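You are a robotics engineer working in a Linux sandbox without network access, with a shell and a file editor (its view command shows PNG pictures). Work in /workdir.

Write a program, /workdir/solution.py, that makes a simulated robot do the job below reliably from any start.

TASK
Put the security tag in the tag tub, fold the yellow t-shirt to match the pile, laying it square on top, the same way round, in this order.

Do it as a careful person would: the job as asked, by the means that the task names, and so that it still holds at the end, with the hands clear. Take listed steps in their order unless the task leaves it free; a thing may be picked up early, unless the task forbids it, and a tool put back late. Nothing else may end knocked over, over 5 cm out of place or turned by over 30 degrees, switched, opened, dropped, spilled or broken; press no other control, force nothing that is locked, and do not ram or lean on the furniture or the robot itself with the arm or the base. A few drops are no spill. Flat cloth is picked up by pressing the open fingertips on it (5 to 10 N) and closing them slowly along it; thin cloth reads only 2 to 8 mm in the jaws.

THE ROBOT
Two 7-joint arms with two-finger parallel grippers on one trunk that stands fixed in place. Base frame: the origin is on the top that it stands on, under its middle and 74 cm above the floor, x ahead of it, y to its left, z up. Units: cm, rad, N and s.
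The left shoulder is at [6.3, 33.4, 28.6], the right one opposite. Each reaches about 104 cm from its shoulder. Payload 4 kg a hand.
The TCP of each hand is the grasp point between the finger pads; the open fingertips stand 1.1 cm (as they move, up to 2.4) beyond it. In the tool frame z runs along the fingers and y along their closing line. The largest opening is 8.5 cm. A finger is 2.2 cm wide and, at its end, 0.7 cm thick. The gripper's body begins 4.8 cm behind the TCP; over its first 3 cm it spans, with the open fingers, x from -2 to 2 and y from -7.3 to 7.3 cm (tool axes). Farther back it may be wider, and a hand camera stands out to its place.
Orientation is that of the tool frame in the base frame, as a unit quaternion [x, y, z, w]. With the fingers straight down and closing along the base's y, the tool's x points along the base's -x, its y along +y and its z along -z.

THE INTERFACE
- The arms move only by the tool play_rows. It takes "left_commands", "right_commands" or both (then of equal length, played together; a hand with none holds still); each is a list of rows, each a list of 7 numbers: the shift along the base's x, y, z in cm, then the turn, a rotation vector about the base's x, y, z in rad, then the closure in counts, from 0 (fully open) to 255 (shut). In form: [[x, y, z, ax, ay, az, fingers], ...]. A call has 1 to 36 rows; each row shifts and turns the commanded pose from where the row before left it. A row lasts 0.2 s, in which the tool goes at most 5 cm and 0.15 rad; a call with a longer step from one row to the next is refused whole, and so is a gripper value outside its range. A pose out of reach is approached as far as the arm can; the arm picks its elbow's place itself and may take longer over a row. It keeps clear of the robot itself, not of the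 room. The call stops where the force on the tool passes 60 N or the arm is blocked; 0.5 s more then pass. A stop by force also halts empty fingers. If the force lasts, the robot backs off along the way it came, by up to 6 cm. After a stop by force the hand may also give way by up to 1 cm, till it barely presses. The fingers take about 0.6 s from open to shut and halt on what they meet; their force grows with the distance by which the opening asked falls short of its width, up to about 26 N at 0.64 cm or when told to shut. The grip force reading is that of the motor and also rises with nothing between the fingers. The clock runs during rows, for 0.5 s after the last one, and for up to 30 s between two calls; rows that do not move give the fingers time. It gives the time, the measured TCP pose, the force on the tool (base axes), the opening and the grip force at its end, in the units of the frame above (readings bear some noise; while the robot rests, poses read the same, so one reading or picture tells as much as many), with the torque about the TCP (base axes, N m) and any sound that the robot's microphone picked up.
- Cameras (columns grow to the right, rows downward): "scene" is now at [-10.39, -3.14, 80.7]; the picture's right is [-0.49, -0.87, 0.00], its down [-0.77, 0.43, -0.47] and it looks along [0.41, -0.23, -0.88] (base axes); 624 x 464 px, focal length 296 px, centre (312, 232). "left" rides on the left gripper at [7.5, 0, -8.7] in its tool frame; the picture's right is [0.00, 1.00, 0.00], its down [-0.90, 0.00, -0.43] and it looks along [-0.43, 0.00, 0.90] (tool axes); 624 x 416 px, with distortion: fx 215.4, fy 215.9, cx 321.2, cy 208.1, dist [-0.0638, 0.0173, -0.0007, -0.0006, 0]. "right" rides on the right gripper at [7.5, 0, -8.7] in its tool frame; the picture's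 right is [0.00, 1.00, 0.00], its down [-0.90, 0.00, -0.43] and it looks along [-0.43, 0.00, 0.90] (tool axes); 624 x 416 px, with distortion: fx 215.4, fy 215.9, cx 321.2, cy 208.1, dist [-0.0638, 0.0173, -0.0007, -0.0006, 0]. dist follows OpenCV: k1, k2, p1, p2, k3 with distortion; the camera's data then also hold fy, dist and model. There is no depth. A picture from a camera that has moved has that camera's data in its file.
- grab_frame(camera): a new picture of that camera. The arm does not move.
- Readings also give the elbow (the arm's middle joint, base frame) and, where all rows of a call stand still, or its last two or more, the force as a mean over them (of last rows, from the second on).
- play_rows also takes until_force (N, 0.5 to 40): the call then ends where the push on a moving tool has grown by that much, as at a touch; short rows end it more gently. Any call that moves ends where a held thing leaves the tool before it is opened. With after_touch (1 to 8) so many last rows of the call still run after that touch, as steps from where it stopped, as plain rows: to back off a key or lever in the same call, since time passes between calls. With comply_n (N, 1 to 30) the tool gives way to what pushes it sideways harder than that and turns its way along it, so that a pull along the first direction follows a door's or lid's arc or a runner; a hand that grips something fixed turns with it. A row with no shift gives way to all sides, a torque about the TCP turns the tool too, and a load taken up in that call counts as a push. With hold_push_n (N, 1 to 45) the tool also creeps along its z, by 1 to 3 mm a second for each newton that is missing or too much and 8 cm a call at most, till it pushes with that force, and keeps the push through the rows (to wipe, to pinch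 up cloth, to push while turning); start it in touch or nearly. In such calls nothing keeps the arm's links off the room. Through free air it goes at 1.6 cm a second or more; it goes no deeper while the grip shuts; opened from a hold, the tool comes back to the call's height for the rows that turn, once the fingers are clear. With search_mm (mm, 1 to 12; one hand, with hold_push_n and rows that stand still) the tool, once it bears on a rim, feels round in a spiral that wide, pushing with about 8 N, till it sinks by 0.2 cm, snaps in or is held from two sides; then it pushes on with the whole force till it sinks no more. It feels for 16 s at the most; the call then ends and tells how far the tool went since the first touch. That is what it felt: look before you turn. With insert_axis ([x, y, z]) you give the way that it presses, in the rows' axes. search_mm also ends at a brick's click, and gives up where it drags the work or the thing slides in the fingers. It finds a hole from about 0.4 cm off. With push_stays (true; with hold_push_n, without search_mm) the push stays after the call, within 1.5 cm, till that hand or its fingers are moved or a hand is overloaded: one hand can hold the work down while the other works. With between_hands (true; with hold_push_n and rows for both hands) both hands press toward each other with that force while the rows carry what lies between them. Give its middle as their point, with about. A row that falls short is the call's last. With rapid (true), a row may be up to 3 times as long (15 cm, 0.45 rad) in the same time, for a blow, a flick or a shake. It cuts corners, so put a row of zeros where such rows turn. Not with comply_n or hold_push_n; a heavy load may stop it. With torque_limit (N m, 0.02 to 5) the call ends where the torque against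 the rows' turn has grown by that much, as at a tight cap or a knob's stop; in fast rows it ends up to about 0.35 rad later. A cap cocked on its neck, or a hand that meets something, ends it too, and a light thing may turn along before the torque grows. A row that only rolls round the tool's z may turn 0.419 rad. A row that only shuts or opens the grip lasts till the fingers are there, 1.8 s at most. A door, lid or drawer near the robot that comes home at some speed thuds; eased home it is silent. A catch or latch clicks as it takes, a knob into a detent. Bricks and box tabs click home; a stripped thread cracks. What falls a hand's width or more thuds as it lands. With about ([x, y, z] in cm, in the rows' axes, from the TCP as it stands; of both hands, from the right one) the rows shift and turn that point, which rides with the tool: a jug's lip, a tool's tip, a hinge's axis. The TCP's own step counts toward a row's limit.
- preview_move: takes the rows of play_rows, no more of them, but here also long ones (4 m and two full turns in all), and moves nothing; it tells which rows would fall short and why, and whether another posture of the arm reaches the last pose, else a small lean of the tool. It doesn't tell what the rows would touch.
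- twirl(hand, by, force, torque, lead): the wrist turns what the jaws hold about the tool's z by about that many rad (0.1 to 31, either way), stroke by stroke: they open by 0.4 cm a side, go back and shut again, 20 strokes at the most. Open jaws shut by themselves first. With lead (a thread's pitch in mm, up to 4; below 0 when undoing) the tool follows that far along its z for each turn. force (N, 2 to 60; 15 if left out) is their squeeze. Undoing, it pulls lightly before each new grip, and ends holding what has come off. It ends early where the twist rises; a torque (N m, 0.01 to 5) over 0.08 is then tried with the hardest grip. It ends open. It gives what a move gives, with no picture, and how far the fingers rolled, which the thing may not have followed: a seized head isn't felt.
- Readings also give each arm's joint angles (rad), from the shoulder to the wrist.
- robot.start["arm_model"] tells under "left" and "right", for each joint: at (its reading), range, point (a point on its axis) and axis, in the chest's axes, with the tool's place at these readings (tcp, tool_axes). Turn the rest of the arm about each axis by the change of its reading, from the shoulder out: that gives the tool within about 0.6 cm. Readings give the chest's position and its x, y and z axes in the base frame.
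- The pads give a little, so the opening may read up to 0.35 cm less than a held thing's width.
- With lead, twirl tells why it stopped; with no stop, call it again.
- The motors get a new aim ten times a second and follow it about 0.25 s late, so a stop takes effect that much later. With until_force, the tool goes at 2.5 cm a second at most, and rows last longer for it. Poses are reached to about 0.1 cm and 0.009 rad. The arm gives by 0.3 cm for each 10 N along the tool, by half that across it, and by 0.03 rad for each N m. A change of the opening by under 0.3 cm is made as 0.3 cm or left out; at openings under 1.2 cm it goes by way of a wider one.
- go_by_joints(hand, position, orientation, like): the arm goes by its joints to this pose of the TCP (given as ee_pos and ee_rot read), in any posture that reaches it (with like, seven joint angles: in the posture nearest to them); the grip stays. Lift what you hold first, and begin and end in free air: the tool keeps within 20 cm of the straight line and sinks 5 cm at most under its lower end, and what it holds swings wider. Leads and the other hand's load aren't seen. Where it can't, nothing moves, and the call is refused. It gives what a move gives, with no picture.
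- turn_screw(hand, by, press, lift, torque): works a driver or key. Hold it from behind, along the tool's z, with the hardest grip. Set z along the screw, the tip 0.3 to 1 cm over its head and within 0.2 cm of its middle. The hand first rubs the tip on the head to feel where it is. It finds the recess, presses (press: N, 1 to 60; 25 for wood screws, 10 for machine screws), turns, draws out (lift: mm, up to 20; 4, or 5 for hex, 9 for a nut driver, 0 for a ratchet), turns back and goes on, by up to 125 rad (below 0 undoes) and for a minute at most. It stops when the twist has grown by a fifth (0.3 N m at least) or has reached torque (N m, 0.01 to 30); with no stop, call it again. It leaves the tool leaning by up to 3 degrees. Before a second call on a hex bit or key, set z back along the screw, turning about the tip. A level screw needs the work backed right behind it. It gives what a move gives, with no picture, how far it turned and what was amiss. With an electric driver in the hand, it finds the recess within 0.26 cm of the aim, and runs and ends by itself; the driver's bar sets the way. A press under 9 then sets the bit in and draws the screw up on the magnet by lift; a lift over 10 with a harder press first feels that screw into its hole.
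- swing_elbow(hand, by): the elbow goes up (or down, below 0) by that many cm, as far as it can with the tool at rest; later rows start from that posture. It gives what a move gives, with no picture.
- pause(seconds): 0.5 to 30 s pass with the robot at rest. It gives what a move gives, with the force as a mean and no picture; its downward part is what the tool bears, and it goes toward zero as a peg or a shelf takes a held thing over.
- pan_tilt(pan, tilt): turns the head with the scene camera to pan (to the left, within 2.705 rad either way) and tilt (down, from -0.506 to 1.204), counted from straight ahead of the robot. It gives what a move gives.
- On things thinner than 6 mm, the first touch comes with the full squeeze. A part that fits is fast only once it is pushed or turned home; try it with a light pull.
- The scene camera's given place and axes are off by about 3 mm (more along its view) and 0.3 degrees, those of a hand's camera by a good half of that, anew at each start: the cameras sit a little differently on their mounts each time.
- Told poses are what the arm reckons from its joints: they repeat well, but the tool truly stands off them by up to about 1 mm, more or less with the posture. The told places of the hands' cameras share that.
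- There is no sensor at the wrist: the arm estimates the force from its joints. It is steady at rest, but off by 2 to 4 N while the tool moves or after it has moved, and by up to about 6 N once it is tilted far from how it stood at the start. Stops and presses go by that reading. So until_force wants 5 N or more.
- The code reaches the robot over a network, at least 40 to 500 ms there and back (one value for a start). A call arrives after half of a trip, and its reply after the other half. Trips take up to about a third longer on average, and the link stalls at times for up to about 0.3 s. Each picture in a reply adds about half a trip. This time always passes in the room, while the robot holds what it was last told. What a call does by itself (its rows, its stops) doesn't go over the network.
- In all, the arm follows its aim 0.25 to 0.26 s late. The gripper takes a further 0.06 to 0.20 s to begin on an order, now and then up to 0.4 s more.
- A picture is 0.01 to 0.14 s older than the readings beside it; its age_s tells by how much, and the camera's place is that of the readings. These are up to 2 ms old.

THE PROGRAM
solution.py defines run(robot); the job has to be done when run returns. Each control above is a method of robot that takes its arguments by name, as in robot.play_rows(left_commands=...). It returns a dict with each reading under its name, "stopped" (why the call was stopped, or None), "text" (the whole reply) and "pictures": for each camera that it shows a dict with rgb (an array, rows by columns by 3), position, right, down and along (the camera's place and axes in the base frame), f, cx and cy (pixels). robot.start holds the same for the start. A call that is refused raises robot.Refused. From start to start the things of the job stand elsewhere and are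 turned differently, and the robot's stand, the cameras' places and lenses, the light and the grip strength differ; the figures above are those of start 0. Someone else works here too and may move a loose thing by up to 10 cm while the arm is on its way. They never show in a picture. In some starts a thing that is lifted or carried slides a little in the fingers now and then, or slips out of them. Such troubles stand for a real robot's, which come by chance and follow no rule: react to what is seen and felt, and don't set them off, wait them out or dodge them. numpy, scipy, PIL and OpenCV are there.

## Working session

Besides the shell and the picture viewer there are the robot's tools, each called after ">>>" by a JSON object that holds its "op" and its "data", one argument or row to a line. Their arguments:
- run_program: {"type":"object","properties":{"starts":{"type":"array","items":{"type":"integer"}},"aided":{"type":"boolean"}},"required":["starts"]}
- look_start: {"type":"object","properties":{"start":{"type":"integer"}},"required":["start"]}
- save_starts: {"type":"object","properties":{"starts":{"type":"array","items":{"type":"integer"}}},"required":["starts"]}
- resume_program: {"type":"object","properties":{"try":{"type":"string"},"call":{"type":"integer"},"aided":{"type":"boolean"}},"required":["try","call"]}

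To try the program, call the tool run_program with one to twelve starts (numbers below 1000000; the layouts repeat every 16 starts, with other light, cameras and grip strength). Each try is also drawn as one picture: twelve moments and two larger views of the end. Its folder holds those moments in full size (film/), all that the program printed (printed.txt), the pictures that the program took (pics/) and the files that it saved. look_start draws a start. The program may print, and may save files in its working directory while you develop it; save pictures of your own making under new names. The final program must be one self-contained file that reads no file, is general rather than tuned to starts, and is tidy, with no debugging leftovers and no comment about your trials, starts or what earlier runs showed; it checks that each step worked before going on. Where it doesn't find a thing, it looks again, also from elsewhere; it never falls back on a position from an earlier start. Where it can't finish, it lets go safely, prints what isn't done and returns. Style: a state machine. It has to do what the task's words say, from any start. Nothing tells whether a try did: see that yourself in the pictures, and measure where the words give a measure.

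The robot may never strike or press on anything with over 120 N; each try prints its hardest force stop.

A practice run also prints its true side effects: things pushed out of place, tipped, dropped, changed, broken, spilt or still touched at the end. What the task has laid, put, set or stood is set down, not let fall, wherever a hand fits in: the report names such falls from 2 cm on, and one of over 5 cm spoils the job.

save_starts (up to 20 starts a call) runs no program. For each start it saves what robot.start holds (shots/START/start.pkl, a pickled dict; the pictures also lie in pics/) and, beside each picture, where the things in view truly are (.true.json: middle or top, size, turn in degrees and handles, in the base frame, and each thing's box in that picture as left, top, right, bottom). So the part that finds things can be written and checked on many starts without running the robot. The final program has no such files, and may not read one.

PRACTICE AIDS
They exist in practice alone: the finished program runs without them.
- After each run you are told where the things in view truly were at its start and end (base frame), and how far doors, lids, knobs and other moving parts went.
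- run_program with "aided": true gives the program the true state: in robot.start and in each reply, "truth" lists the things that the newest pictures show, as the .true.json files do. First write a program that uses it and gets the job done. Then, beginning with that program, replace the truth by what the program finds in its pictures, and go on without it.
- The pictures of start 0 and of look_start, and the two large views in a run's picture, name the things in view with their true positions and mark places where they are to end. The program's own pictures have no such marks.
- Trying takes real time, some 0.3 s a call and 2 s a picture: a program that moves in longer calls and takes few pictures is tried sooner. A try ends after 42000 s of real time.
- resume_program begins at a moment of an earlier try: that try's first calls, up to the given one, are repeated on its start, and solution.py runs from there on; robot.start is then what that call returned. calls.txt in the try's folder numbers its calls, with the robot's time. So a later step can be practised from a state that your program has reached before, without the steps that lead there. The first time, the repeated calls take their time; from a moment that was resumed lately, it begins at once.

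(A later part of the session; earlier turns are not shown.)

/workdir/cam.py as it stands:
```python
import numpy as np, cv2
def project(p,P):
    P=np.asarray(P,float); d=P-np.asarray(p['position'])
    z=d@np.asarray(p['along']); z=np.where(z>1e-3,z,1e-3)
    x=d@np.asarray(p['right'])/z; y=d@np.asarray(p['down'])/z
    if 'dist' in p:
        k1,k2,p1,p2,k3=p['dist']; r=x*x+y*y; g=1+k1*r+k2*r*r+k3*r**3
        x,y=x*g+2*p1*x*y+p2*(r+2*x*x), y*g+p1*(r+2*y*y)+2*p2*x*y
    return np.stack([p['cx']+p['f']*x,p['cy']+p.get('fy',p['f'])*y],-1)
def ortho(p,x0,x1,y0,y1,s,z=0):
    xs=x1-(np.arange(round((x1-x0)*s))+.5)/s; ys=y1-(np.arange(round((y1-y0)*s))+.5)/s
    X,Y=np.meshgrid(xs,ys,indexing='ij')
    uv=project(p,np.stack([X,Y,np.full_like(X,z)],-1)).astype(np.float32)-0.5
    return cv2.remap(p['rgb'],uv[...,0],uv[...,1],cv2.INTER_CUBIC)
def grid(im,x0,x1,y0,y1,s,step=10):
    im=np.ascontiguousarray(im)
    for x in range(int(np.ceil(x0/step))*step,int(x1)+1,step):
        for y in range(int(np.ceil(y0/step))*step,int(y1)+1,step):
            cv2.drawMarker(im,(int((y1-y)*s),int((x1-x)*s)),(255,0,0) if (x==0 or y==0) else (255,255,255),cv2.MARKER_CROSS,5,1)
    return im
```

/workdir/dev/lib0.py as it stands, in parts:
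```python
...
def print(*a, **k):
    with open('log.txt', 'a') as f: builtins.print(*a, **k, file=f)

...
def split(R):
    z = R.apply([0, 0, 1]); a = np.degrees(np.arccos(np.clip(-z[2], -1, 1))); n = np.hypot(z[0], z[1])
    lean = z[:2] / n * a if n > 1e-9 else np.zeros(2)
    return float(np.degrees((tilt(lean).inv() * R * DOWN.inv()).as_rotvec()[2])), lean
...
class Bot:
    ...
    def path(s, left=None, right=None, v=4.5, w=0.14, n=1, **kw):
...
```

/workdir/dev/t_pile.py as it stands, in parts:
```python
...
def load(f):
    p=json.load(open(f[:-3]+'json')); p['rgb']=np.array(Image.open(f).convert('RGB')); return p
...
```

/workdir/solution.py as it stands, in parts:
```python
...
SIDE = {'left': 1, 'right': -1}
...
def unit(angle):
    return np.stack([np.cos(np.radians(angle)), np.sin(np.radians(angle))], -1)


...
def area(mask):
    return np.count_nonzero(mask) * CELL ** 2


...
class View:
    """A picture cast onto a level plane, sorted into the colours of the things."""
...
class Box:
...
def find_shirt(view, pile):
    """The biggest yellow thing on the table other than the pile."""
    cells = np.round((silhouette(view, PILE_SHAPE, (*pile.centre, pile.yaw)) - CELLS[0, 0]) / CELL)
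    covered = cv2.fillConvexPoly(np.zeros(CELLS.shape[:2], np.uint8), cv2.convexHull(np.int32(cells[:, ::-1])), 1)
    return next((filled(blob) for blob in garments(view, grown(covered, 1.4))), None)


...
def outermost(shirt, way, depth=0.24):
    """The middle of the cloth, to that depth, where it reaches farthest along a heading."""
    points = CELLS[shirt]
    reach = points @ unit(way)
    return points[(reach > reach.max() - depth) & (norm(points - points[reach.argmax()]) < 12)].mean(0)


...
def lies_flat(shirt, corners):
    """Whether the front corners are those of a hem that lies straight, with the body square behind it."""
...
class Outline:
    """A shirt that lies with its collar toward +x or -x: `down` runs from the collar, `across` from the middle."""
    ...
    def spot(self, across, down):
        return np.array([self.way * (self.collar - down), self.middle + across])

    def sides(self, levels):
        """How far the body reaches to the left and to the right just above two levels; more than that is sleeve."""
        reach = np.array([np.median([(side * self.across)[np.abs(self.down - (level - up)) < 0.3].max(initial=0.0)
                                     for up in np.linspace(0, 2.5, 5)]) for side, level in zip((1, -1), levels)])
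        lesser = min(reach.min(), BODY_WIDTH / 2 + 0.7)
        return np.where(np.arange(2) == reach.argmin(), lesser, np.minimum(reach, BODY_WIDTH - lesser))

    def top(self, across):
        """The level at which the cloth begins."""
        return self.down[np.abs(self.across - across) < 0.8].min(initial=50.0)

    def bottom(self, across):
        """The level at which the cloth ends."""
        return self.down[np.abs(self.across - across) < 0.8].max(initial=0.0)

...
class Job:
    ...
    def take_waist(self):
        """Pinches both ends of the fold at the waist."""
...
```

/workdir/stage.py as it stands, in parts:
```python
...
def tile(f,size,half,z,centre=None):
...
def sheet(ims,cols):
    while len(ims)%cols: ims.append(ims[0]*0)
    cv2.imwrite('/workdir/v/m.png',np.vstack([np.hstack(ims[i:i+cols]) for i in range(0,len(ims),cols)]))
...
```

```bash
cd /workdir; cat > resp.py <<'E'
import sys,glob,pickle,numpy as np,cv2
import solution as S
from stage import tile,sheet
ims=[]; size,half=230,30
for run in sys.argv[1:]:
  for d in sorted(glob.glob(f'runs/{run}_*')):
    fs=sorted(glob.glob(d+'/p*.pkl'))
    for a,f in zip(fs,fs[1:]):
        if f.endswith('take_corners.pkl') and ('other_sleeve' in a or 'take_corners' in a):
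            p=pickle.load(open(f,'rb')); T=[t for t in p['truth'] if 'own_corners' in t]
            if not T: continue
            p['position']=np.array(p['position'])+[*p['shift'],0]; v=S.View(p,0.5); m=S.find_shirt(v,S.Box(*p['pile'],0))
            if m is None: continue
            C={h:S.outermost(m,S.SIDE[h]*38.7) for h in S.HANDS}
            if S.lies_flat(m,C): continue
            c=np.array(T[0]['centre'][:2]); im=tile(f,size,half,0.5); s=size/2/half
            for q in C.values(): cv2.circle(im,(int((c[1]+half-q[1])*s),int((c[0]+half-q[0])*s)),5,(0,0,255),1)
            cv2.putText(im,f"{S.area(m):.0f}",(4,size-6),0,.45,(255,255,255),1); ims.append(im)
print(len(ims)); sheet(ims[:40],8)
E
python resp.py 024 025
```

```text
31
```

View /workdir/v/m.png

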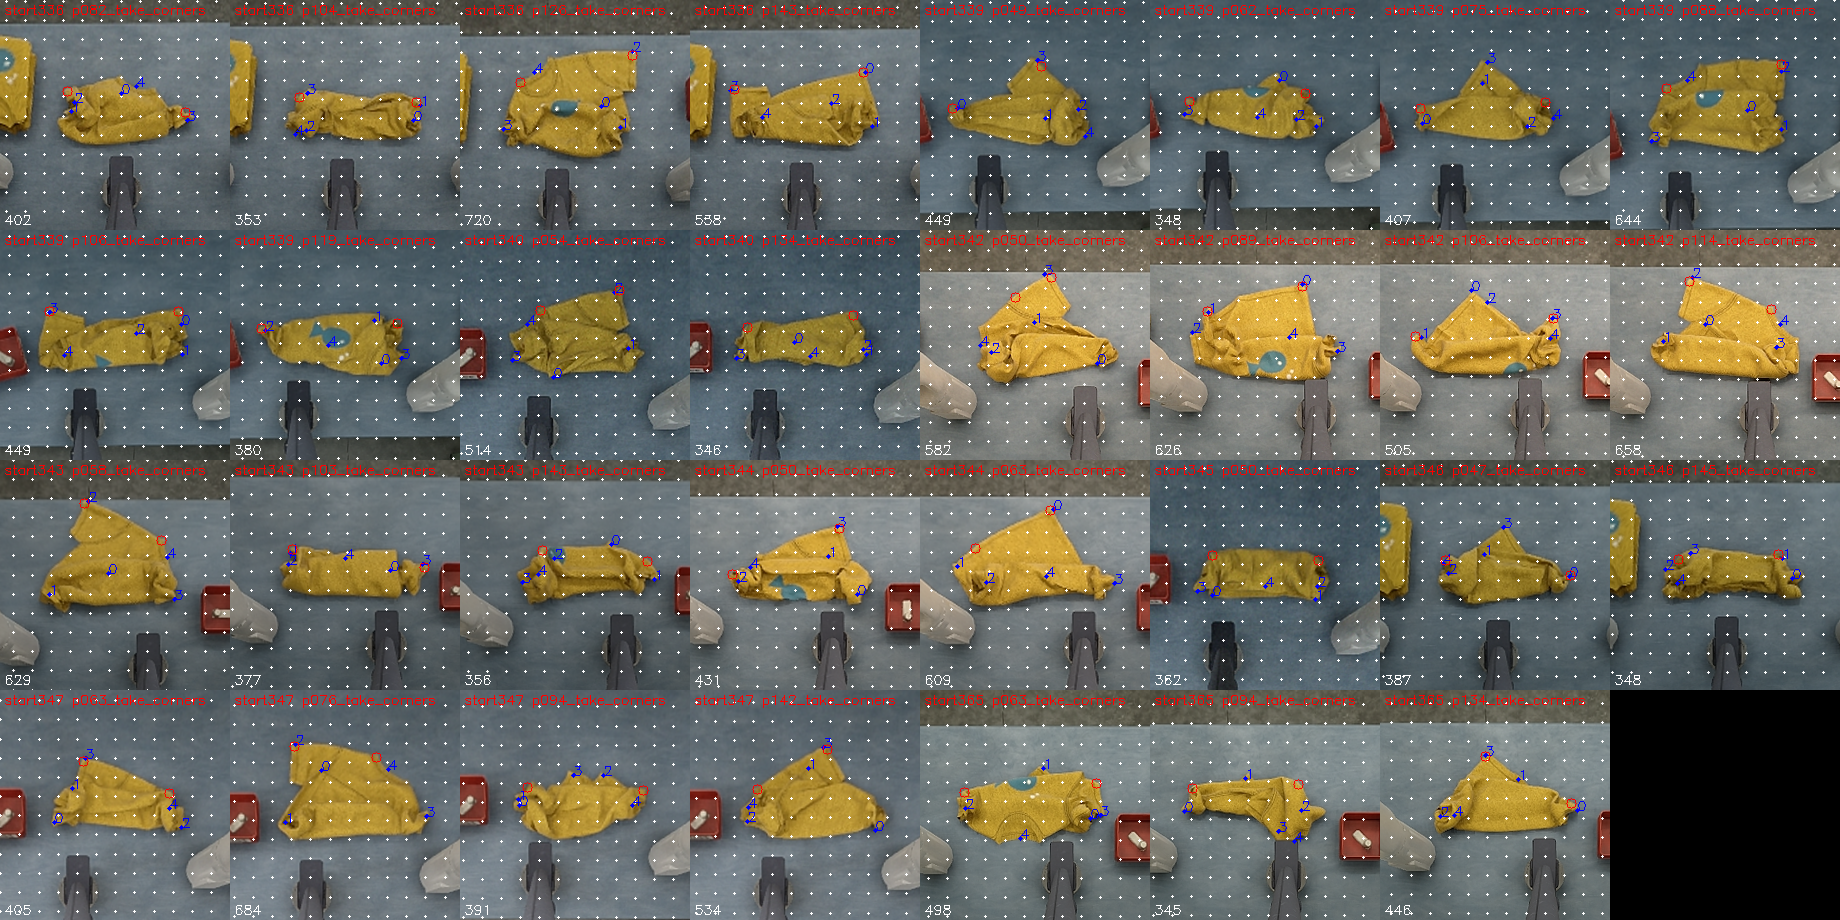

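```bash
cd /workdir; cat > dev/t_edge.py <<'E'
import sys,glob,pickle; sys.path.insert(0,'/workdir')
from solution import *
from stage import tile,sheet
fs=['/workdir/runs/028_start384/p000_probe.pkl']+[f for r in ('022','024','025') for f in sorted(glob.glob(f'/workdir/runs/{r}_*/p*take_waist.pkl'))]
ims=[];size,half=300,24
for f in fs:
    p=dict(pickle.load(open(f,'rb'))); p['position']=np.array(p['position'])+[*p.get('shift',(0,0)),0]; v=View(p,0.5)
    pile=Box(*p.get('pile',(np.array([27.4,31.5]),173)),0); col=np.sign(unit(pile.yaw)[0]); o=Outline(find_shirt(v,pile),-col)
    R=lambda s,a,b:np.median([(s*o.across)[np.abs(o.down-l)<0.3].max(initial=0) for l in np.linspace(a,b,5)])
    bs=[o.bottom(12.5*s) for s in (1,-1)]; A=o.sides([b-.6 for b in bs]); E=[]
    for s,b,a in zip((1,-1),bs,A):
        t=o.top(s*12.5); E.append((a,R(s,t+2.5,t+4.5),R(s,b-1.2,b-.4)+.7))
    E=np.array(E); M=np.median(E,1); d=np.abs(M-A).max()
    if d>0.7 or f==fs[0] or min(bs)<17:
        print(f.split('start')[1][:8],np.round(bs,1),E.round(1).tolist(),M.round(1))
        T=[t for t in p['truth'] if 'own_corners' in t][0]; c=np.array(T['centre'][:2]); im=tile(f,size,half,0.5); k=size/2/half
        for s,b,a,m in zip((1,-1),bs,A,M):
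            for x,colr in ((a,(0,0,255)),(m,(0,255,0))):
                q=o.spot(s*x,b-.6); cv2.circle(im,(int((c[1]+half-q[1])*k),int((c[0]+half-q[0])*k)),2,colr,-1)
        ims.append(im)
print(len(fs)); sheet(ims,5)
E
python dev/t_edge.py
```

```text
384/p000 [19.2 18.6] [[16.6, 14.0, 15.9], [16.0, 16.8, 16.3]] [15.9 16.3]
323/p065 [12.7 11.5] [[16.6, 18.6, 15.1], [14.6, 17.8, 14.5]] [16.6 14.6]
323/p121 [15.4 11.6] [[14.6, 17.2, 14.1], [15.6, 18.0, 15.9]] [14.6 15.9]
323/p126 [15.2 11.8] [[15.6, 17.4, 14.9], [15.8, 17.8, 16.3]] [15.6 16.3]
323/p131 [15.2 13.6] [[15.0, 17.8, 14.3], [15.8, 18.0, 15.5]] [15.  15.8]
324/p133 [ 9.  14.2] [[16.4, 23.2, 15.1], [16.2, 13.2, 16.5]] [16.4 16.2]
325/p092 [20.6 21. ] [[15.8, 15.2, 15.7], [16.6, 15.6, 15.7]] [15.7 15.7]
334/p077 [16.4 15.8] [[14.4, 19.6, 13.9], [15.2, 14.2, 15.3]] [14.4 15.2]
340/p081 [21.2 21. ] [[16.4, 18.8, 17.3], [16.2, 18.2, 16.5]] [17.3 16.5]
342/p141 [18.4 19.4] [[16.4, 14.4, 15.7], [15.4, 15.2, 15.3]] [15.7 15.3]
351/p076 [19.  19.2] [[17.0, 15.8, 16.1], [15.4, 15.4, 15.7]] [16.1 15.4]
357/p040 [18. 18.] [[16.2, 14.8, 15.3], [16.0, 16.6, 16.3]] [15.3 16.3]
358/p040 [18.  17.8] [[15.8, 14.2, 15.1], [16.2, 16.6, 16.3]] [15.1 16.3]
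365/p040 [20.4 20.8] [[15.6, 14.8, 13.9], [17.0, 16.6, 17.1]] [14.8 17. ]
365/p046 [21.  21.2] [[15.6, 14.4, 14.5], [17.0, 17.0, 17.3]] [14.5 17. ]
46
```

View /workdir/v/m.png

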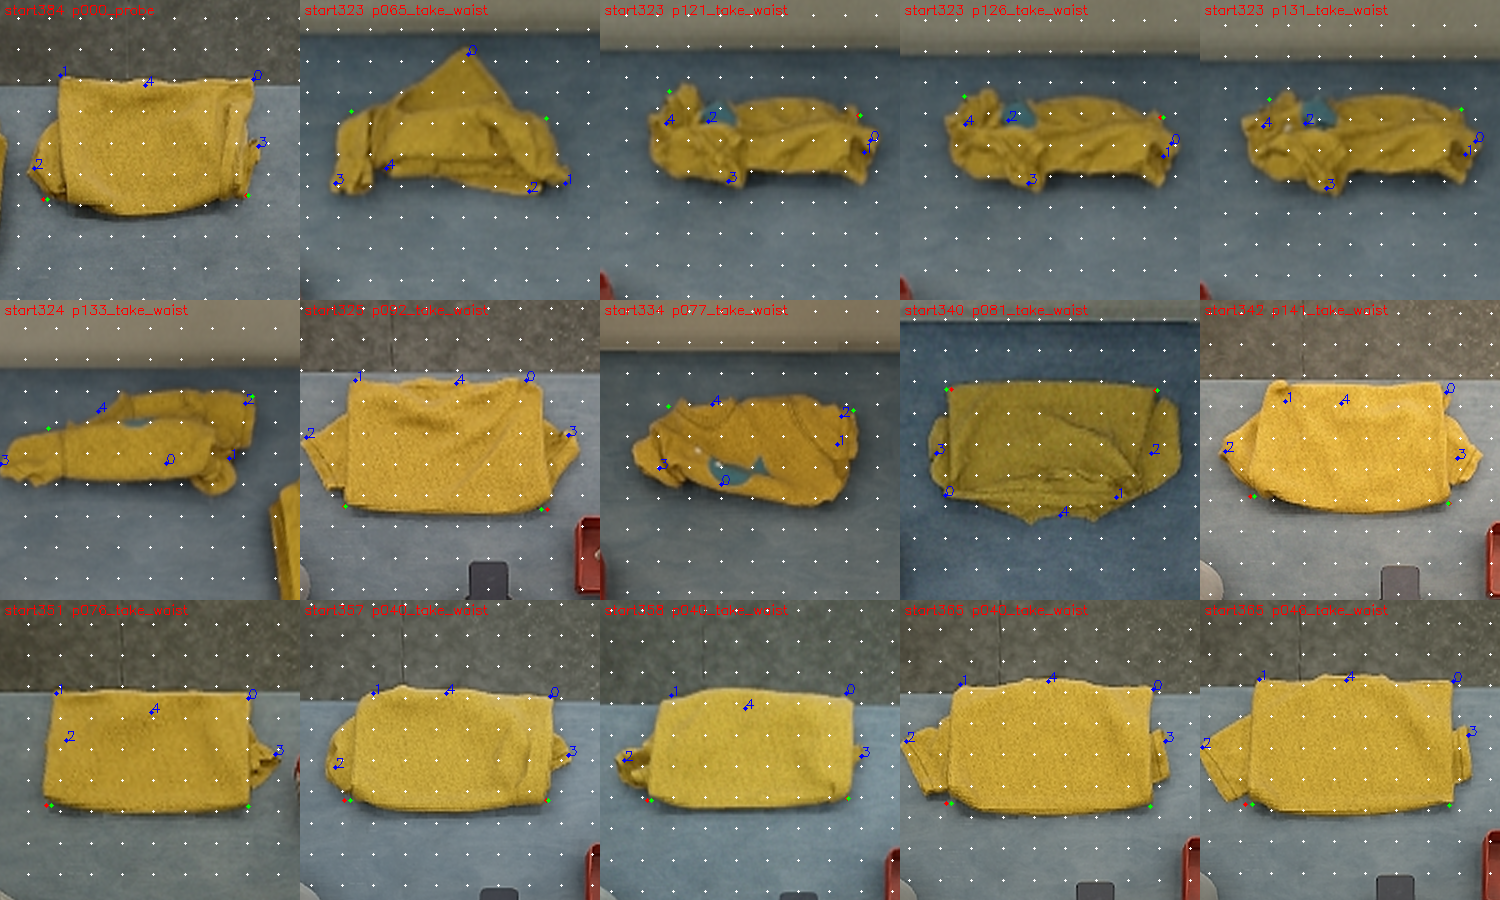

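```bash
cd /workdir; wc -l src/*; cat src/c_job.py
```

```text
  387 src/a_base.py
  309 src/b_see.py
  767 src/c_job.py
 1463 total
# ---------------------------------------------------------------- the job

class Job:
    """A state machine: each state does one step, checks it and names the next state."""

    TRIES = 20                  # of any one state
    REDOS = 4                   # new beginnings with the shirt, after which a flawed fold is left as it is
    # The states that carry the shirt, and for those of both hands the one that takes hold of it anew.
    CARRYING = {'trail': None, 'change_ends': None, 'spread': None, 'open_out': 'take_corners',
                'lay_flat': 'take_corners', 'lay_halved': 'take_waist', 'lay_on_pile': 'check_halved'}
    SLEEVE = {'left': 40.0, 'right': 60.0}  # its heading from the way of trailing, with which the other cuff trails
    HEM_DOWN = {-1: 0.6, 1: 2.0}    # how far below the collar the hem is put down, by the way of the pile's collar
    SHIFT = {-1: 1.1, 1: 0.3}   # how far toward its collar the shirt is held over the pile, likewise
    SIDE_OPENING = 5.5          # of the pinches on the shirt's side
    # For the pinch at the collar's end of that side and the one at the waist:
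    FOLD = (9.7, 10.0)          # how far from the shirt's middle it is
    SWING = (12.9, 15.5)        # how far it goes out beyond the pile's middle
    FINISH = (6.3, 7.1)         # how far it comes back before it opens
    # For the hand on the pile's side and the other one:
    SPLAY = (10.0, -3.0)        # its forward lean in the pinch
    SIDE_LEAN = (0.0, 42.0)     # its outward lean over the pile
    LAG = (0.0, 0.9)            # how far the cloth stays behind it for that lean
    SLANT = 11.0                # of a hand that pushes the pile

    def __init__(self, robot):
        self.robot, self.arms = robot, Arms(robot)
        self.tries, self.setbacks = Counter(), Counter()
        self.tag_done = self.shirt_done = False
        self.edge = self.wall = None            # where the table ends, and what stands there
        self.scene_shifts = []                  # hand cameras against the head camera
        self.tag = self.tub = self.head_tag = self.head_tub = self.tag_hand = self.tag_width = None
        self.decoys = np.zeros(CELLS.shape[:2], bool)
        self.pile = self.home = None            # the pile as it lies now and as it lay at first
        self.topping = None                     # what the shirt on it adds to its outline
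        self.beside_pile = False                # cloth that is not to be taken for the pile
        self.near = self.far = self.collar = None   # the hand on the pile's side, the other, the collar's way along x
        self.lane_x = self.lane_y = self.fold_y = self.land_x = 0.0
        self.first = 'left'                     # the hand that has the shirt, or is to take it
        self.mirrored = False                   # that hand has the side that belongs to the other one
        self.aim = None                         # the heading in which the end to be taken lies, if known
        self.doubled = False                    # the shirt lies folded once, and is to be opened by its sleeves
        self.openings = 0                       # how often in a row it was opened out by two corners
        self.pinched = {}                       # hand -> where it last took hold
        self.misses = 0                         # how many pinches in a row came up empty
        self.resume = None                      # the state that follows once the shirt is put back
        self.turn = self.half = 0.0             # the turn that a held sleeve needs; half the span between pinches
        self.tail = 0.0                         # how far the trailed shirt reaches from the hand
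        self.holds = {}                         # hand -> (place along the shirt's side, which end)

    def run(self):
        state = 'survey'
        while state:
            self.tries[state] += 1
            if self.tries[state] > self.TRIES:
                state = self.give_up(state)
                continue
            try:
                state = getattr(self, state)()
            except (Trouble, ValueError, self.robot.Refused) as trouble:    # ValueError: a senseless outline
                print(f'{state}: {trouble}')
                state = self.recover(state)
        self.report()

    # -------- helpers

    def scene(self, height=0.5):
        """The head camera's view, shifted to agree with the hand cameras."""
        picture = dict(self.arms.call('grab_frame', camera='scene')['pictures']['scene'])
        if self.scene_shifts:
            picture['position'] = np.array(picture['position']) + (*np.mean(self.scene_shifts, 0), 0)
        return View(picture, height)

    def compare(self, from_head, from_hand):
        if from_head and from_head.misfit < 0.7 and norm(from_hand.centre - from_head.centre) < 1.8:
            self.scene_shifts.append(from_hand.centre - from_head.centre)

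    def park(self, *hands):
        """Takes empty hands out of the camera's way, to the sides."""
        self.arms.travel({hand: To((40, 58 * SIDE[hand], 28), yaw=195 if hand == 'left' else 165, lean=(0, 0))
                          for hand in hands or HANDS})

    def look_at(self, hand, spot, height=0.0, distance=40.0):
        """The view of a hand's camera onto a spot, past the fingers, from the side away from the shoulder."""
        bearing = np.clip(heading(spot - SHOULDER[hand][:2]), -55, 55)
        leans = -np.array([0, 5, -5, 10, -10, 15, -20, 20, -30, 25, 30, 35, 40])[:, None] * unit(bearing)
        tips = np.array([*spot, height]) - orientation(bearing + 180, leans).apply(
            CAMERA + distance * np.array([-0.21, 0, 0.98]))
        best = np.argmin([strain(hand, tip, lean[None], roomy=True)[0] for tip, lean in zip(tips, leans)])
        self.arms.travel({hand: To(tips[best], yaw=bearing + 180, lean=leans[best])})
        return self.arms.look(hand, height)

    def pinch(self, grips, opening=5.0, level=0.0):
        """Presses the open fingertips on the cloth and shuts them along it. grips: hand -> (xy, yaw, lean)."""
        approach, closing = {}, {}
        level -= 0.1 * min(self.misses, 2)
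        for hand, (spot, yaw, wish) in grips.items():
            if spot[0] > self.wall - 8.5:
                raise Trouble('there is no room for the hand')
            self.pinched[hand] = np.array([*spot, level])
            lean = reachable_lean(hand, (*spot, level), wish, stiff=yaw + 90)
            axis = finger_axis(lean)
            rest = np.array([*spot, level + 1.1 * abs(axis[:2] @ unit(yaw)) - 0.05])
            skew = abs(axis[:2] @ unit(yaw + 90))

            def at(width, lift=0.0):
                return rest + axis * shortening(width) + (0, 0, lift + skew * (width / 2 + 0.7))

            approach[hand] = To(at(opening), z=level + 15, yaw=yaw, lean=lean, opening=opening)
            closing[hand] = [To(at(opening, 2.5), lean=lean, exact=True), To(at(opening, 1.0), exact=True),
                             To(at(opening), exact=True)]
            for i, width in enumerate(np.linspace(opening, 0, 6)[1:]):
                wiggle = (*(0.06 * (-1) ** i * unit(yaw)), 0)
                closing[hand].append(To(at(width) + wiggle, opening=width, exact=True))
            closing[hand].append(To(by=(0, 0, 0.15), exact=True))
        if np.ptp([grip[0] for grip in grips.values()], axis=0).max() > 22:
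            self.arms.travel(approach)
        else:
            for hand in grips:
                self.arms.travel({hand: approach[hand]})
        self.arms.move(closing, least=[1, 1, 2, 1, 1, 1, 1, 1, 2])
        self.misses = 0 if self.holding(*grips) else self.misses + 1
        return not self.misses

    def bite(self):
        """How far inside an end of the cloth to pinch it: farther after a miss."""
        return 1.2 + 1.5 * (self.misses % 5)

    def holding(self, *hands):
        return all(self.arms.state[hand][6] == 255 and self.arms.opening(hand) > 0.09 for hand in hands or HANDS)

    def check_hang(self, *hands):
        """Makes sure that the lifted shirt is still held. From here on it can't be put back as it lay."""
        self.pinched = {}
        if not self.holding(*hands):
            raise Trouble('the shirt slipped')

    def let_go(self, ways):
        """Opens the pinches and draws the fingers off the cloth. ways: hand -> level step to take meanwhile."""
        paths = {}
        for hand, way in ways.items():
            lean = self.arms.lean(hand)
            back = -finger_axis(lean)
            paths[hand] = [To(by=(*(0.3 * way), 0.3), opening=2.8, exact=True),
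                           To(by=1.8 * back + (*way, 0), exact=True),
                           To(by=3.5 * back + (*way, 3.5), exact=True)]
        self.arms.move(paths, least=[3, 2, 2])

    def abreast(self, y, half, *points):
        """Paths for both hands, side by side about the line y. points: (x, z, lean forward)."""
        return {hand: [To((x, y + SIDE[hand] * half, z), yaw=180 - 90 * SIDE[hand], lean=(lean, 0))
                       for x, z, lean in points] for hand in HANDS}

    def in_lane(self, hand, out, z):
        """A place over the lane, that far toward the hand's own side."""
        return self.lane_x, SIDE[hand] * max(SIDE[hand] * self.lane_y + out, -20.0), z

    def shirt(self, view):
        mask = find_shirt(view, self.pile)
        if mask is None:
            raise Trouble('the shirt is not to be seen')
        return mask

    # -------- finding the things

    def lookouts(self, first='left'):
        """Views of the table from the hands, one after the other."""
        for x, y in ((20, 55), (4, 55), (18, 15), (36, 30)):
            for hand in (first, OTHER[first]):
                yield self.look_at(hand, np.array([x, y * SIDE[hand]]), distance=46)
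                self.park(hand)

    def survey(self):
        """Finds the tag and the tub."""
        self.park()
        self.arms.call('pan_tilt', pan=0.0, tilt=1.15)
        scene = self.scene(0.0)
        self.edge = front_edge(scene, 0.0)
        self.wall = self.edge if self.edge > 52 else 90.0
        self.tag = self.head_tag = find_tag(scene, ~self.decoys)
        self.tub = self.head_tub = find_tub(scene)
        if not self.tag and self.tub and tub_holds_tag(scene):
            return 'check_tag'
        views = self.lookouts()
        while not (self.tag and self.tub and self.tub.misfit < 2):
            view = next(views, None)
            if view is None:
                break
            self.tag = self.tag or find_tag(view, ~self.decoys)
            self.tub = best_of([self.tub, find_tub(view)])
        if not self.tub:
            return 'survey'
        self.park()
        return 'take_tag' if self.tag else 'check_tag'

    # -------- the tag

    def plan_tag(self, hand, about=None):
        """Cost, yaw, lean and opening of the best grip on the tag: by its sides, or else by its ends."""
        plans = []
        for turn, extra, opening in ((0, 0, 5.0), (180, 0, 5.0), (90, 35, 8.2), (270, 35, 8.2)):
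            if about is None or abs(wrap(self.tag.yaw + turn - about)) <= 45:
                cost, yaw, lean = plan_grip(hand, (*self.tag.centre, 0.5), [self.tag.yaw + turn],
                                            [(self.tub.centre, 7.0, TUB_SHAPE[1])])
                plans.append((cost + extra, yaw, lean, opening))
        return min(plans, key=lambda plan: plan[0])

    def plan_tub(self, hand):
        return plan_grip(hand, (*self.tub.centre, 1.5), self.tub.yaw + np.arange(0, 360, 45))

    def take_tag(self):
        """Grips the tag low on its sides."""
        hand = self.tag_hand = min(HANDS, key=lambda h: self.plan_tag(h)[0] + self.plan_tub(h)[0] + self.setbacks[h])
        self.setbacks[hand] += 25
        for _ in range(4):
            _, yaw, lean, opening = self.plan_tag(hand)
            self.arms.travel({hand: To(self.tag.centre - 6 * finger_axis(lean)[:2], z=15, yaw=yaw, lean=lean,
                                       opening=opening)})
            seen = find_tag(self.arms.look(hand), near(self.tag.centre, 14))
            if seen is None:
                self.decoys = near(self.tag.centre, 4)
                return 'survey'
            moved, self.tag = norm(seen.centre - self.tag.centre), seen
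            if moved < 2.5:
                break
        self.compare(self.head_tag, self.tag)
        _, yaw, lean, opening = self.plan_tag(hand, self.arms.yaw(hand))
        axis = finger_axis(lean)

        def at(width):
            lowest = 1.1 * abs(axis[:2] @ unit(yaw)) + (width / 2 + 0.7) * abs(axis[:2] @ unit(yaw + 90))
            return np.array([*(self.tag.centre + 0.6 * axis[:2]), 0.25 + lowest]) + axis * shortening(width)

        self.arms.go(hand, To(at(opening) - 3 * axis + (0, 0, 3), yaw=yaw, lean=lean, opening=opening, exact=True),
                     To(at(opening), exact=True), To(at(opening - 1.8), opening=opening - 1.8, exact=True),
                     To(exact=True), To(opening=0, exact=True), To(exact=True), least=[1, 3, 3, 1, 2, 2])
        self.tag_width = self.arms.opening(hand)
        if not 1.2 < self.tag_width < 6.2:
            self.arms.go(hand, To(opening=opening, exact=True), To(z=15), least=[3, 1])
            return 'survey'
        self.arms.go(hand, To(by=-3 * axis + (0, 0, 3), exact=True), To(z=15))
        return 'place_tag'

    def place_tag(self):
        """Lowers the tag till it touches the tub's bottom, and lets go."""
        hand = self.tag_hand
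        for _ in range(4):
            _, yaw, lean = self.plan_tub(hand)
            self.arms.travel({hand: To(self.tub.centre, z=17, yaw=yaw, lean=lean)})
            if self.arms.opening(hand) < 1.0:
                return 'survey'
            seen = find_tub(self.arms.look(hand))
            if seen is None or seen.misfit > 1.5:
                seen = best_of([seen, find_tub(self.look_at(hand, self.tub.centre)), find_tub(self.scene(0.0))])
            if seen is None:
                raise Trouble('the tub is not to be seen')
            moved, self.tub = norm(seen.centre - self.tub.centre), seen
            if moved < 2.5 and norm(self.arms.tip(hand)[:2] - seen.centre) < 3:
                break
        else:
            return 'place_tag'
        self.compare(self.head_tub, self.tub)
        axis = finger_axis(lean)
        tip = np.array([*(self.tub.centre + 2.2 * axis[:2]), 0.8])
        out = axis / axis[2] * (0.5, 0.5, 1)
        self.arms.go(hand, To(tip + 7 * out, lean=lean, exact=True), To(tip, z=4.0, exact=True))
        self.arms.go(hand, To(tip, exact=True), step=0.5, until_force=7)
        self.arms.go(hand, To(by=(0, 0, 0.3), opening=self.tag_width + 1.4, exact=True),
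                     To(by=8 * out, exact=True), To(z=19), least=[4, 3, 1])
        return 'check_tag'

    def check_tag(self):
        """Looks into the tub."""
        hand = self.tag_hand or min(HANDS, key=lambda h: self.plan_tub(h)[0])
< truncated lines 279-477 >
...,
                          z + share * lifts[hand]) for back, z, wide, share in points] for hand in HANDS}
        return ({hand: places[hand][0] for hand in HANDS},
                {hand: [To(place, lean=(0, 0)) for place in places[hand][1:]] for hand in HANDS})

    def lay_out(self, landing):
        self.check_hang()
        self.arms.move(landing, step=3.5, most=9)
        self.let_go({hand: 0.5 * SIDE[hand] * ACROSS for hand in HANDS})
        self.park()
        self.doubled = False
        return 'take_corners'

    def take_corners(self):
        """Pinches the front corners, which are the hem's if the shirt lies flat; of a doubled shirt, the cuffs."""
        mask = self.shirt(self.scene())
        ways = {hand: SIDE[hand] * (90.0 if self.doubled else 38.7) for hand in HANDS}
        corners = {hand: outermost(mask, way) for hand, way in ways.items()}
        span = corners['left'] - corners['right']
        flat = not self.doubled and lies_flat(mask, corners)
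        if not flat and (self.openings >= 2 or area(mask) < 500 or span[1] < 18):
            return self.start_over()
        along = span / norm(span)
        outward = np.array([along[1], -along[0]]) * (not self.doubled)
        self.half = norm(span) / 2 - self.bite() - 0.1
        grips = {hand: (corners[hand] - (self.bite() + 0.2) * SIDE[hand] * along - (self.bite() - 0.4) * outward,
                        heading(SIDE[hand] * along) if norm(span) > 26 else 180.0, (0, 0)) for hand in HANDS}
        if self.pinch(grips):
            return 'lay_flat' if flat else 'open_out'
        self.let_go({hand: outward for hand in HANDS})
        self.part_hands()
        return 'take_corners'

    def lay_flat(self):
        """Hangs the shirt by its hem, lays it down collar first and face down, and puts the hem back on the collar."""
        way = -self.collar
        leans = (0, -12, -22, -22) if way > 0 else (-16, 12, 22, 0)

        def both(*points):
            return self.abreast(self.fold_y, self.half,
                                *((self.land_x - way * down, z, lean) for down, z, lean in points))

        behind = way * (self.land_x - self.arms.tip('left')[0] + 12)
        self.arms.move(both((behind - way, 12, 0), (behind + way, 32, leans[0] / 2), (behind / 2, 44, leans[0]),
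                            (-3, 44, leans[0]), (-3, 44, leans[0])), step=4, least=[1, 1, 1, 1, 3])
        self.check_hang()
        self.arms.move(both((0, 42, leans[0]), (2, 40.5, leans[0]), (22, 20.5, leans[1]), (24, 17, leans[2])), step=1.8)
        view = self.scene()
        mask = self.shirt(view)
        if area(view.print_on(mask) & (np.abs(CELLS[..., 1] - self.fold_y) < 9)) > 12:
            self.mirrored = True
            raise Trouble('the shirt lies face up')
        outline = Outline(mask, way)
        short = way * self.land_x - outline.collar
        # Ridges in what lies take up length, and draw the bend of the cloth out from under the hands.
        drawn = 24 - short - np.mean([outline.bottom(across) for across in (-10, 0, 10)])
        end = max(min(short, -1.6 * drawn), -4.0) + self.HEM_DOWN[self.collar]
        self.arms.move(both(*((24 + share * (end - 24), z, leans[2] + share * (leans[3] - leans[2]))
                              for share, z in ((0.4, 13.5), (0.8, 7), (1, 2)))), step=2.4)
        self.let_go({hand: np.zeros(2) for hand in HANDS})
        self.park()
        return 'take_waist'

    # -------- folding

    def take_waist(self):
        """Pinches both ends of the fold at the waist."""
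        outline = Outline(self.shirt(self.scene()), -self.collar)
        if not outline.doubled(16.0, 26.0) and self.may_redo():
            return self.unfold('the hem does not lie on the collar')
        downs = [outline.bottom(12.5 * SIDE[hand]) - 0.6 for hand in HANDS]
        grips = {hand: (outline.spot(SIDE[hand] * (out - 1.4), down), 180 - 90 * SIDE[hand], (0, 0))
                 for hand, down, out in zip(HANDS, downs, outline.sides(downs))}
        self.half = norm(grips['left'][0] - grips['right'][0]) / 2 + 0.1
        if self.pinch(grips, opening=4.5):
            return 'lay_halved'
        self.let_go({hand: SIDE[hand] * ACROSS for hand in HANDS})
        self.park()
        return 'take_waist'

    def lay_halved(self):
        """Hangs the shirt by its waist and lays it down doubled, chest up, with its collar as the pile's."""
        waist = min(self.wall - 32.6, 26.0) if self.collar > 0 else min(self.edge - 0.7, 42.0)
        rest, final = (0, 8) if self.collar > 0 else (-24, -18)

        def both(*points):
            return self.abreast(self.fold_y, self.half, *points)

        start, x = self.arms.tip('left')[0] - 2 * self.collar, waist + 24.0 * self.collar
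        self.arms.move(both((start, 8, rest / 2), ((start + x) / 2 - self.collar, 21, rest), (x, 27.5, rest),
                            (x, 27.5, rest)), step=4, least=[1, 1, 2, 3])
        self.check_hang()
        self.arms.move(both(*((waist + up * self.collar, z, rest + share * (final - rest)) for up, z, share in
                              ((23, 22, 0), (20, 19, 0), (9, 9, 0.6), (4, 4, 1), (1.5, 1.8, 1)))), step=2.2, most=9)
        self.let_go({hand: np.zeros(2) for hand in HANDS})
        self.park()
        return 'check_halved'

    def check_halved(self):
        """Makes sure that the shirt lies straight, as long as the pile and with its print in the middle."""
        view = self.scene()
        mask = self.shirt(view)
        outline, mark = Outline(mask, self.collar), view.print_on(mask)
        print_place = outline.spot(outline.waist()[1], 15.3)
        neat = outline.doubled(20.6, 24.8) and area(mark) > 22 and norm(CELLS[mark].mean(0) - print_place) < 2.4
        if not neat and self.may_redo():
            return self.unfold('the shirt is not neatly halved')
        return 'fetch_pile'

    def take_side(self):
        """Pinches the halved shirt at both ends of the line along which its side is to be folded."""
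        outline = Outline(self.shirt(self.scene()), self.collar)
        length, middle, _ = outline.waist()
        away = -SIDE[self.near]
        shoulder = outline.top(middle + away * 13.5)
        downs = np.clip(shoulder, 2.6, 4.3) + 1.6, outline.bottom(middle + away * self.FOLD[1]) - 1.9
        middles = middle + 0.75 * outline.neck(middle), middle
        grips = {}
        for hand, end, splay in zip((self.near, self.far), (0, 1)[::-int(self.collar)], self.SPLAY):
            self.holds[hand] = length / 2 - downs[end], end
            grips[hand] = outline.spot(middles[end] + away * self.FOLD[end], downs[end]), 180.0, (splay, 0)
        if self.pinch(grips, opening=self.SIDE_OPENING):
            return 'lay_on_pile'
        self.let_go({hand: np.zeros(2) for hand in HANDS})
        self.part_hands()
        return 'take_side'

    def part_hands(self):
        """Parks hands that stand close together, one after the other."""
        self.arms.move({self.near: [To(by=(-2, 0, 7), exact=True)], self.far: [To(by=(1, 0, 7), exact=True)]})
        self.park(self.far)
        self.park(self.near)

    def side_paths(self, hand):
        """A side pinch's ways up over the pile, outward across it, and back and down."""
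        (along, end), role = self.holds[hand], int(hand == self.far)
        askew = wrap(2 * self.pile.yaw) / 2
        collar, outward = unit(self.pile.yaw), unit(askew + 90 * SIDE[self.near])
        middle = self.pile.centre + self.SHIFT[self.collar] * collar
        swing, finish = self.SWING[end], self.FINISH[end] + self.LAG[role]

        def over(*points):
            return [np.array([*(middle + 1.01 * along * collar + out * outward), PILE_TOP + z]) for out, z in points]

        above, *landing = over((-7.5, 32.5), (-6.5, 30.3), (-2.5, 24.7), (swing - 2, 17.5), (swing, 15.0))
        rolling = over(*((swing - share * (swing + finish), z)
                         for share, z in ((0.3, 11.8), (0.6, 8.0), (0.85, 4.4), (1, 2.2))))
        start, level = self.arms.tip(hand)[:2], self.arms.lean(hand)
        lean = reachable_lean(hand, landing + rolling, self.SIDE_LEAN[role] * outward)
        way = middle - 7.5 * outward + (self.collar * along, 0) - start
        rise = [To(start + share * way, z=z, lean=level + (lean - level) * tilt ** (1 if role else 3))
                for share, z, tilt in ((0.06, 8, 0.1), (0.2, 20, 0.45), (0.55, 35, 0.85))]
        rise += [To(above, yaw=180 + askew, lean=lean), To()]
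        return rise, [To(tip) for tip in landing], [To(tip) for tip in rolling]

    def lay_on_pile(self):
        """Hangs the shirt by its side, lays the other side on the pile and rolls the chest over it."""
        rise, landing, rolling = (dict(zip(HANDS, paths)) for paths in zip(*map(self.side_paths, HANDS)))
        self.arms.move(rise, step=3.6, least=[1, 1, 1, 5, 4], most=8)
        self.check_hang()
        self.arms.move(landing, step=2.4, most=7)
        self.arms.move(rolling, step=2.3, most=5)
        self.let_go({hand: 0.3 * np.sign(along) * unit(self.pile.yaw) for hand, (along, _) in self.holds.items()})
        self.part_hands()
        return 'inspect'

    def inspect(self):
        """Measures the folded shirt from above."""
        view = self.look_at(self.near, self.pile.centre, distance=52)
        seen = find_topped_pile(view, self.pile)
        self.topping = Box(seen.centre - self.pile.centre, wrap(seen.yaw - self.pile.yaw), seen.misfit)
        fault = fault_of_fold(View(view.picture, PILE_TOP + 2.0), self.pile)
        self.shirt_done = fault is None
        if fault:
            print(f'the fold is not neat: {fault}')
        return 'take_off' if fault and self.may_redo() else 'return_pile'

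    # -------- beginning again

    def may_redo(self):
        return self.tries['lay_flat'] <= self.REDOS

    def unfold(self, reason):
        """Has a doubled shirt taken by its cuffs, so that it falls open."""
        print(reason)
        self.doubled, self.openings = True, 0
        return 'take_corners'

    def start_over(self):
        """Has the shirt taken by its foremost end."""
        self.aim, self.mirrored, self.doubled = 0.0, False, False
        return 'take_sleeve'

    def open_out(self):
        """Lifts the shirt by two corners, pulls them apart till it is taut and lays it down again."""
        self.openings += 1
        height, level = 35.0 if self.doubled else 41.0, dict.fromkeys(HANDS, 0.0)
        narrow, wide = (self.laying(height, half, level)[0] for half in (self.half, 23.0))
        self.arms.move({hand: [To(by=(0, 0, 12)), To(narrow[hand], yaw=180 - 90 * SIDE[hand] * (self.half > 11.7),
                                                     lean=(0, 0))] for hand in HANDS}, step=4)
        self.arms.move({hand: [To(wide[hand])] for hand in HANDS}, step=1.0, until_force=6)
        half = (self.arms.tip('left') - self.arms.tip('right'))[1] / 2 - 0.7
        return self.lay_out(self.laying(height, half, level)[1])

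    def change_ends(self):
        """Lays the trailed shirt down, to go on from its far end."""
        hand = self.first
        self.arms.go(hand, To(self.in_lane(hand, min(self.tail - 3, 17), 21)), To(self.in_lane(hand, 18, 7)), step=3.5)
        self.let_go({hand: SIDE[hand] * ACROSS})
        self.park(hand)
        self.aim = self.trailing()
        self.first, self.mirrored = hand if self.mirrored else OTHER[hand], False
        return 'take_sleeve'

    def take_off(self):
        """Pinches the shirt on the pile, on the side by which it was laid."""
        hand, (forward, inward) = self.near, self.pile_axes()
        if self.pinch({hand: (self.pile.centre + 5.0 * inward, 180 + heading(forward), (0, 0))}, level=PILE_TOP + 0.2):
            self.first, self.mirrored, self.topping, self.turn = hand, True, None, 0.0
            return 'trail'
        self.let_go({hand: np.zeros(2)})
        return 'inspect'

    def put_back(self):
        """Sets the shirt down where it was pinched a moment ago."""
        self.arms.move({hand: [To(self.pinched[hand] + (0, 0, 1.5))] for hand in HANDS}, step=2.0)
        self.let_go({hand: np.zeros(2) for hand in HANDS})
        self.part_hands()
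        return self.resume

    def regather(self):
        """Goes on from the hand that still holds the shirt, or from where it lies."""
        keeper = self.keep_one()
        if keeper:
            self.first, self.turn = keeper, 0.0
            return 'trail'
        return self.start_over()

    def keep_one(self):
        """Empties and parks the hands, but for one that holds something. Tells which that is."""
        keeper = next((hand for hand in (self.first, OTHER[self.first]) if self.holding(hand)), None)
        self.arms.move({hand: [To(opening=4.0, exact=True), To(z=max(self.arms.tip(hand)[2], 15), exact=True)]
                        for hand in HANDS if hand != keeper}, least=[4, 2])
        for hand in sorted(HANDS, key=lambda hand: -self.arms.tip(hand)[0]):
            if hand == keeper:
                self.arms.go(hand, To(z=max(self.arms.tip(hand)[2], 25)),
                             To(self.in_lane(hand, 12, 38), lean=(0, 0)), most=12)
            else:
                self.park(hand)
        return keeper

    def put_down(self):
        """Sets down what a hand still holds, and parks the hands."""
        hand = self.keep_one()
        if hand:
            self.arms.travel({hand: To((self.lane_x, self.lane_y) if self.tag_done else self.tag.centre, z=15)})
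            self.arms.go(hand, To(z=0.8), step=1.0, until_force=7)
            self.arms.go(hand, To(opening=7.0, exact=True), To(z=15), least=[4, 1])
            self.park(hand)

    def recover(self, state):
        """Names the state with which to go on after a trouble."""
        full = any(map(self.holding, HANDS))
        if state == 'place_tag' and full:
            return state
        self.resume = self.CARRYING.get(state)
        if self.resume and self.pinched and all(norm(self.arms.tip(h) - self.pinched[h]) < 13 for h in HANDS):
            return 'put_back'
        if state == 'lay_on_pile':
            self.first, self.mirrored = self.far, not self.holding(self.far)
        if self.tag_done and (full or state in self.CARRYING):
            return 'regather'
        with suppress(Trouble, self.robot.Refused):
            self.put_down()
        return state if self.tag_done else 'survey'

    # -------- ending

    def give_up(self, state):
        print(f'{state}: no success in {self.TRIES} tries')
        with suppress(Trouble, self.robot.Refused):
            self.put_down()
        return {'finish': None, 'return_pile': 'finish'}.get(state, 'return_pile')

    def finish(self):
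        self.park()

    def report(self):
        if not self.tag_done:
            print('Not done: the tag is not in the tub.')
        if not self.shirt_done:
            print('Not done: the shirt does not lie neatly folded on the pile.')


def run(robot):
    Job(robot).run()
```

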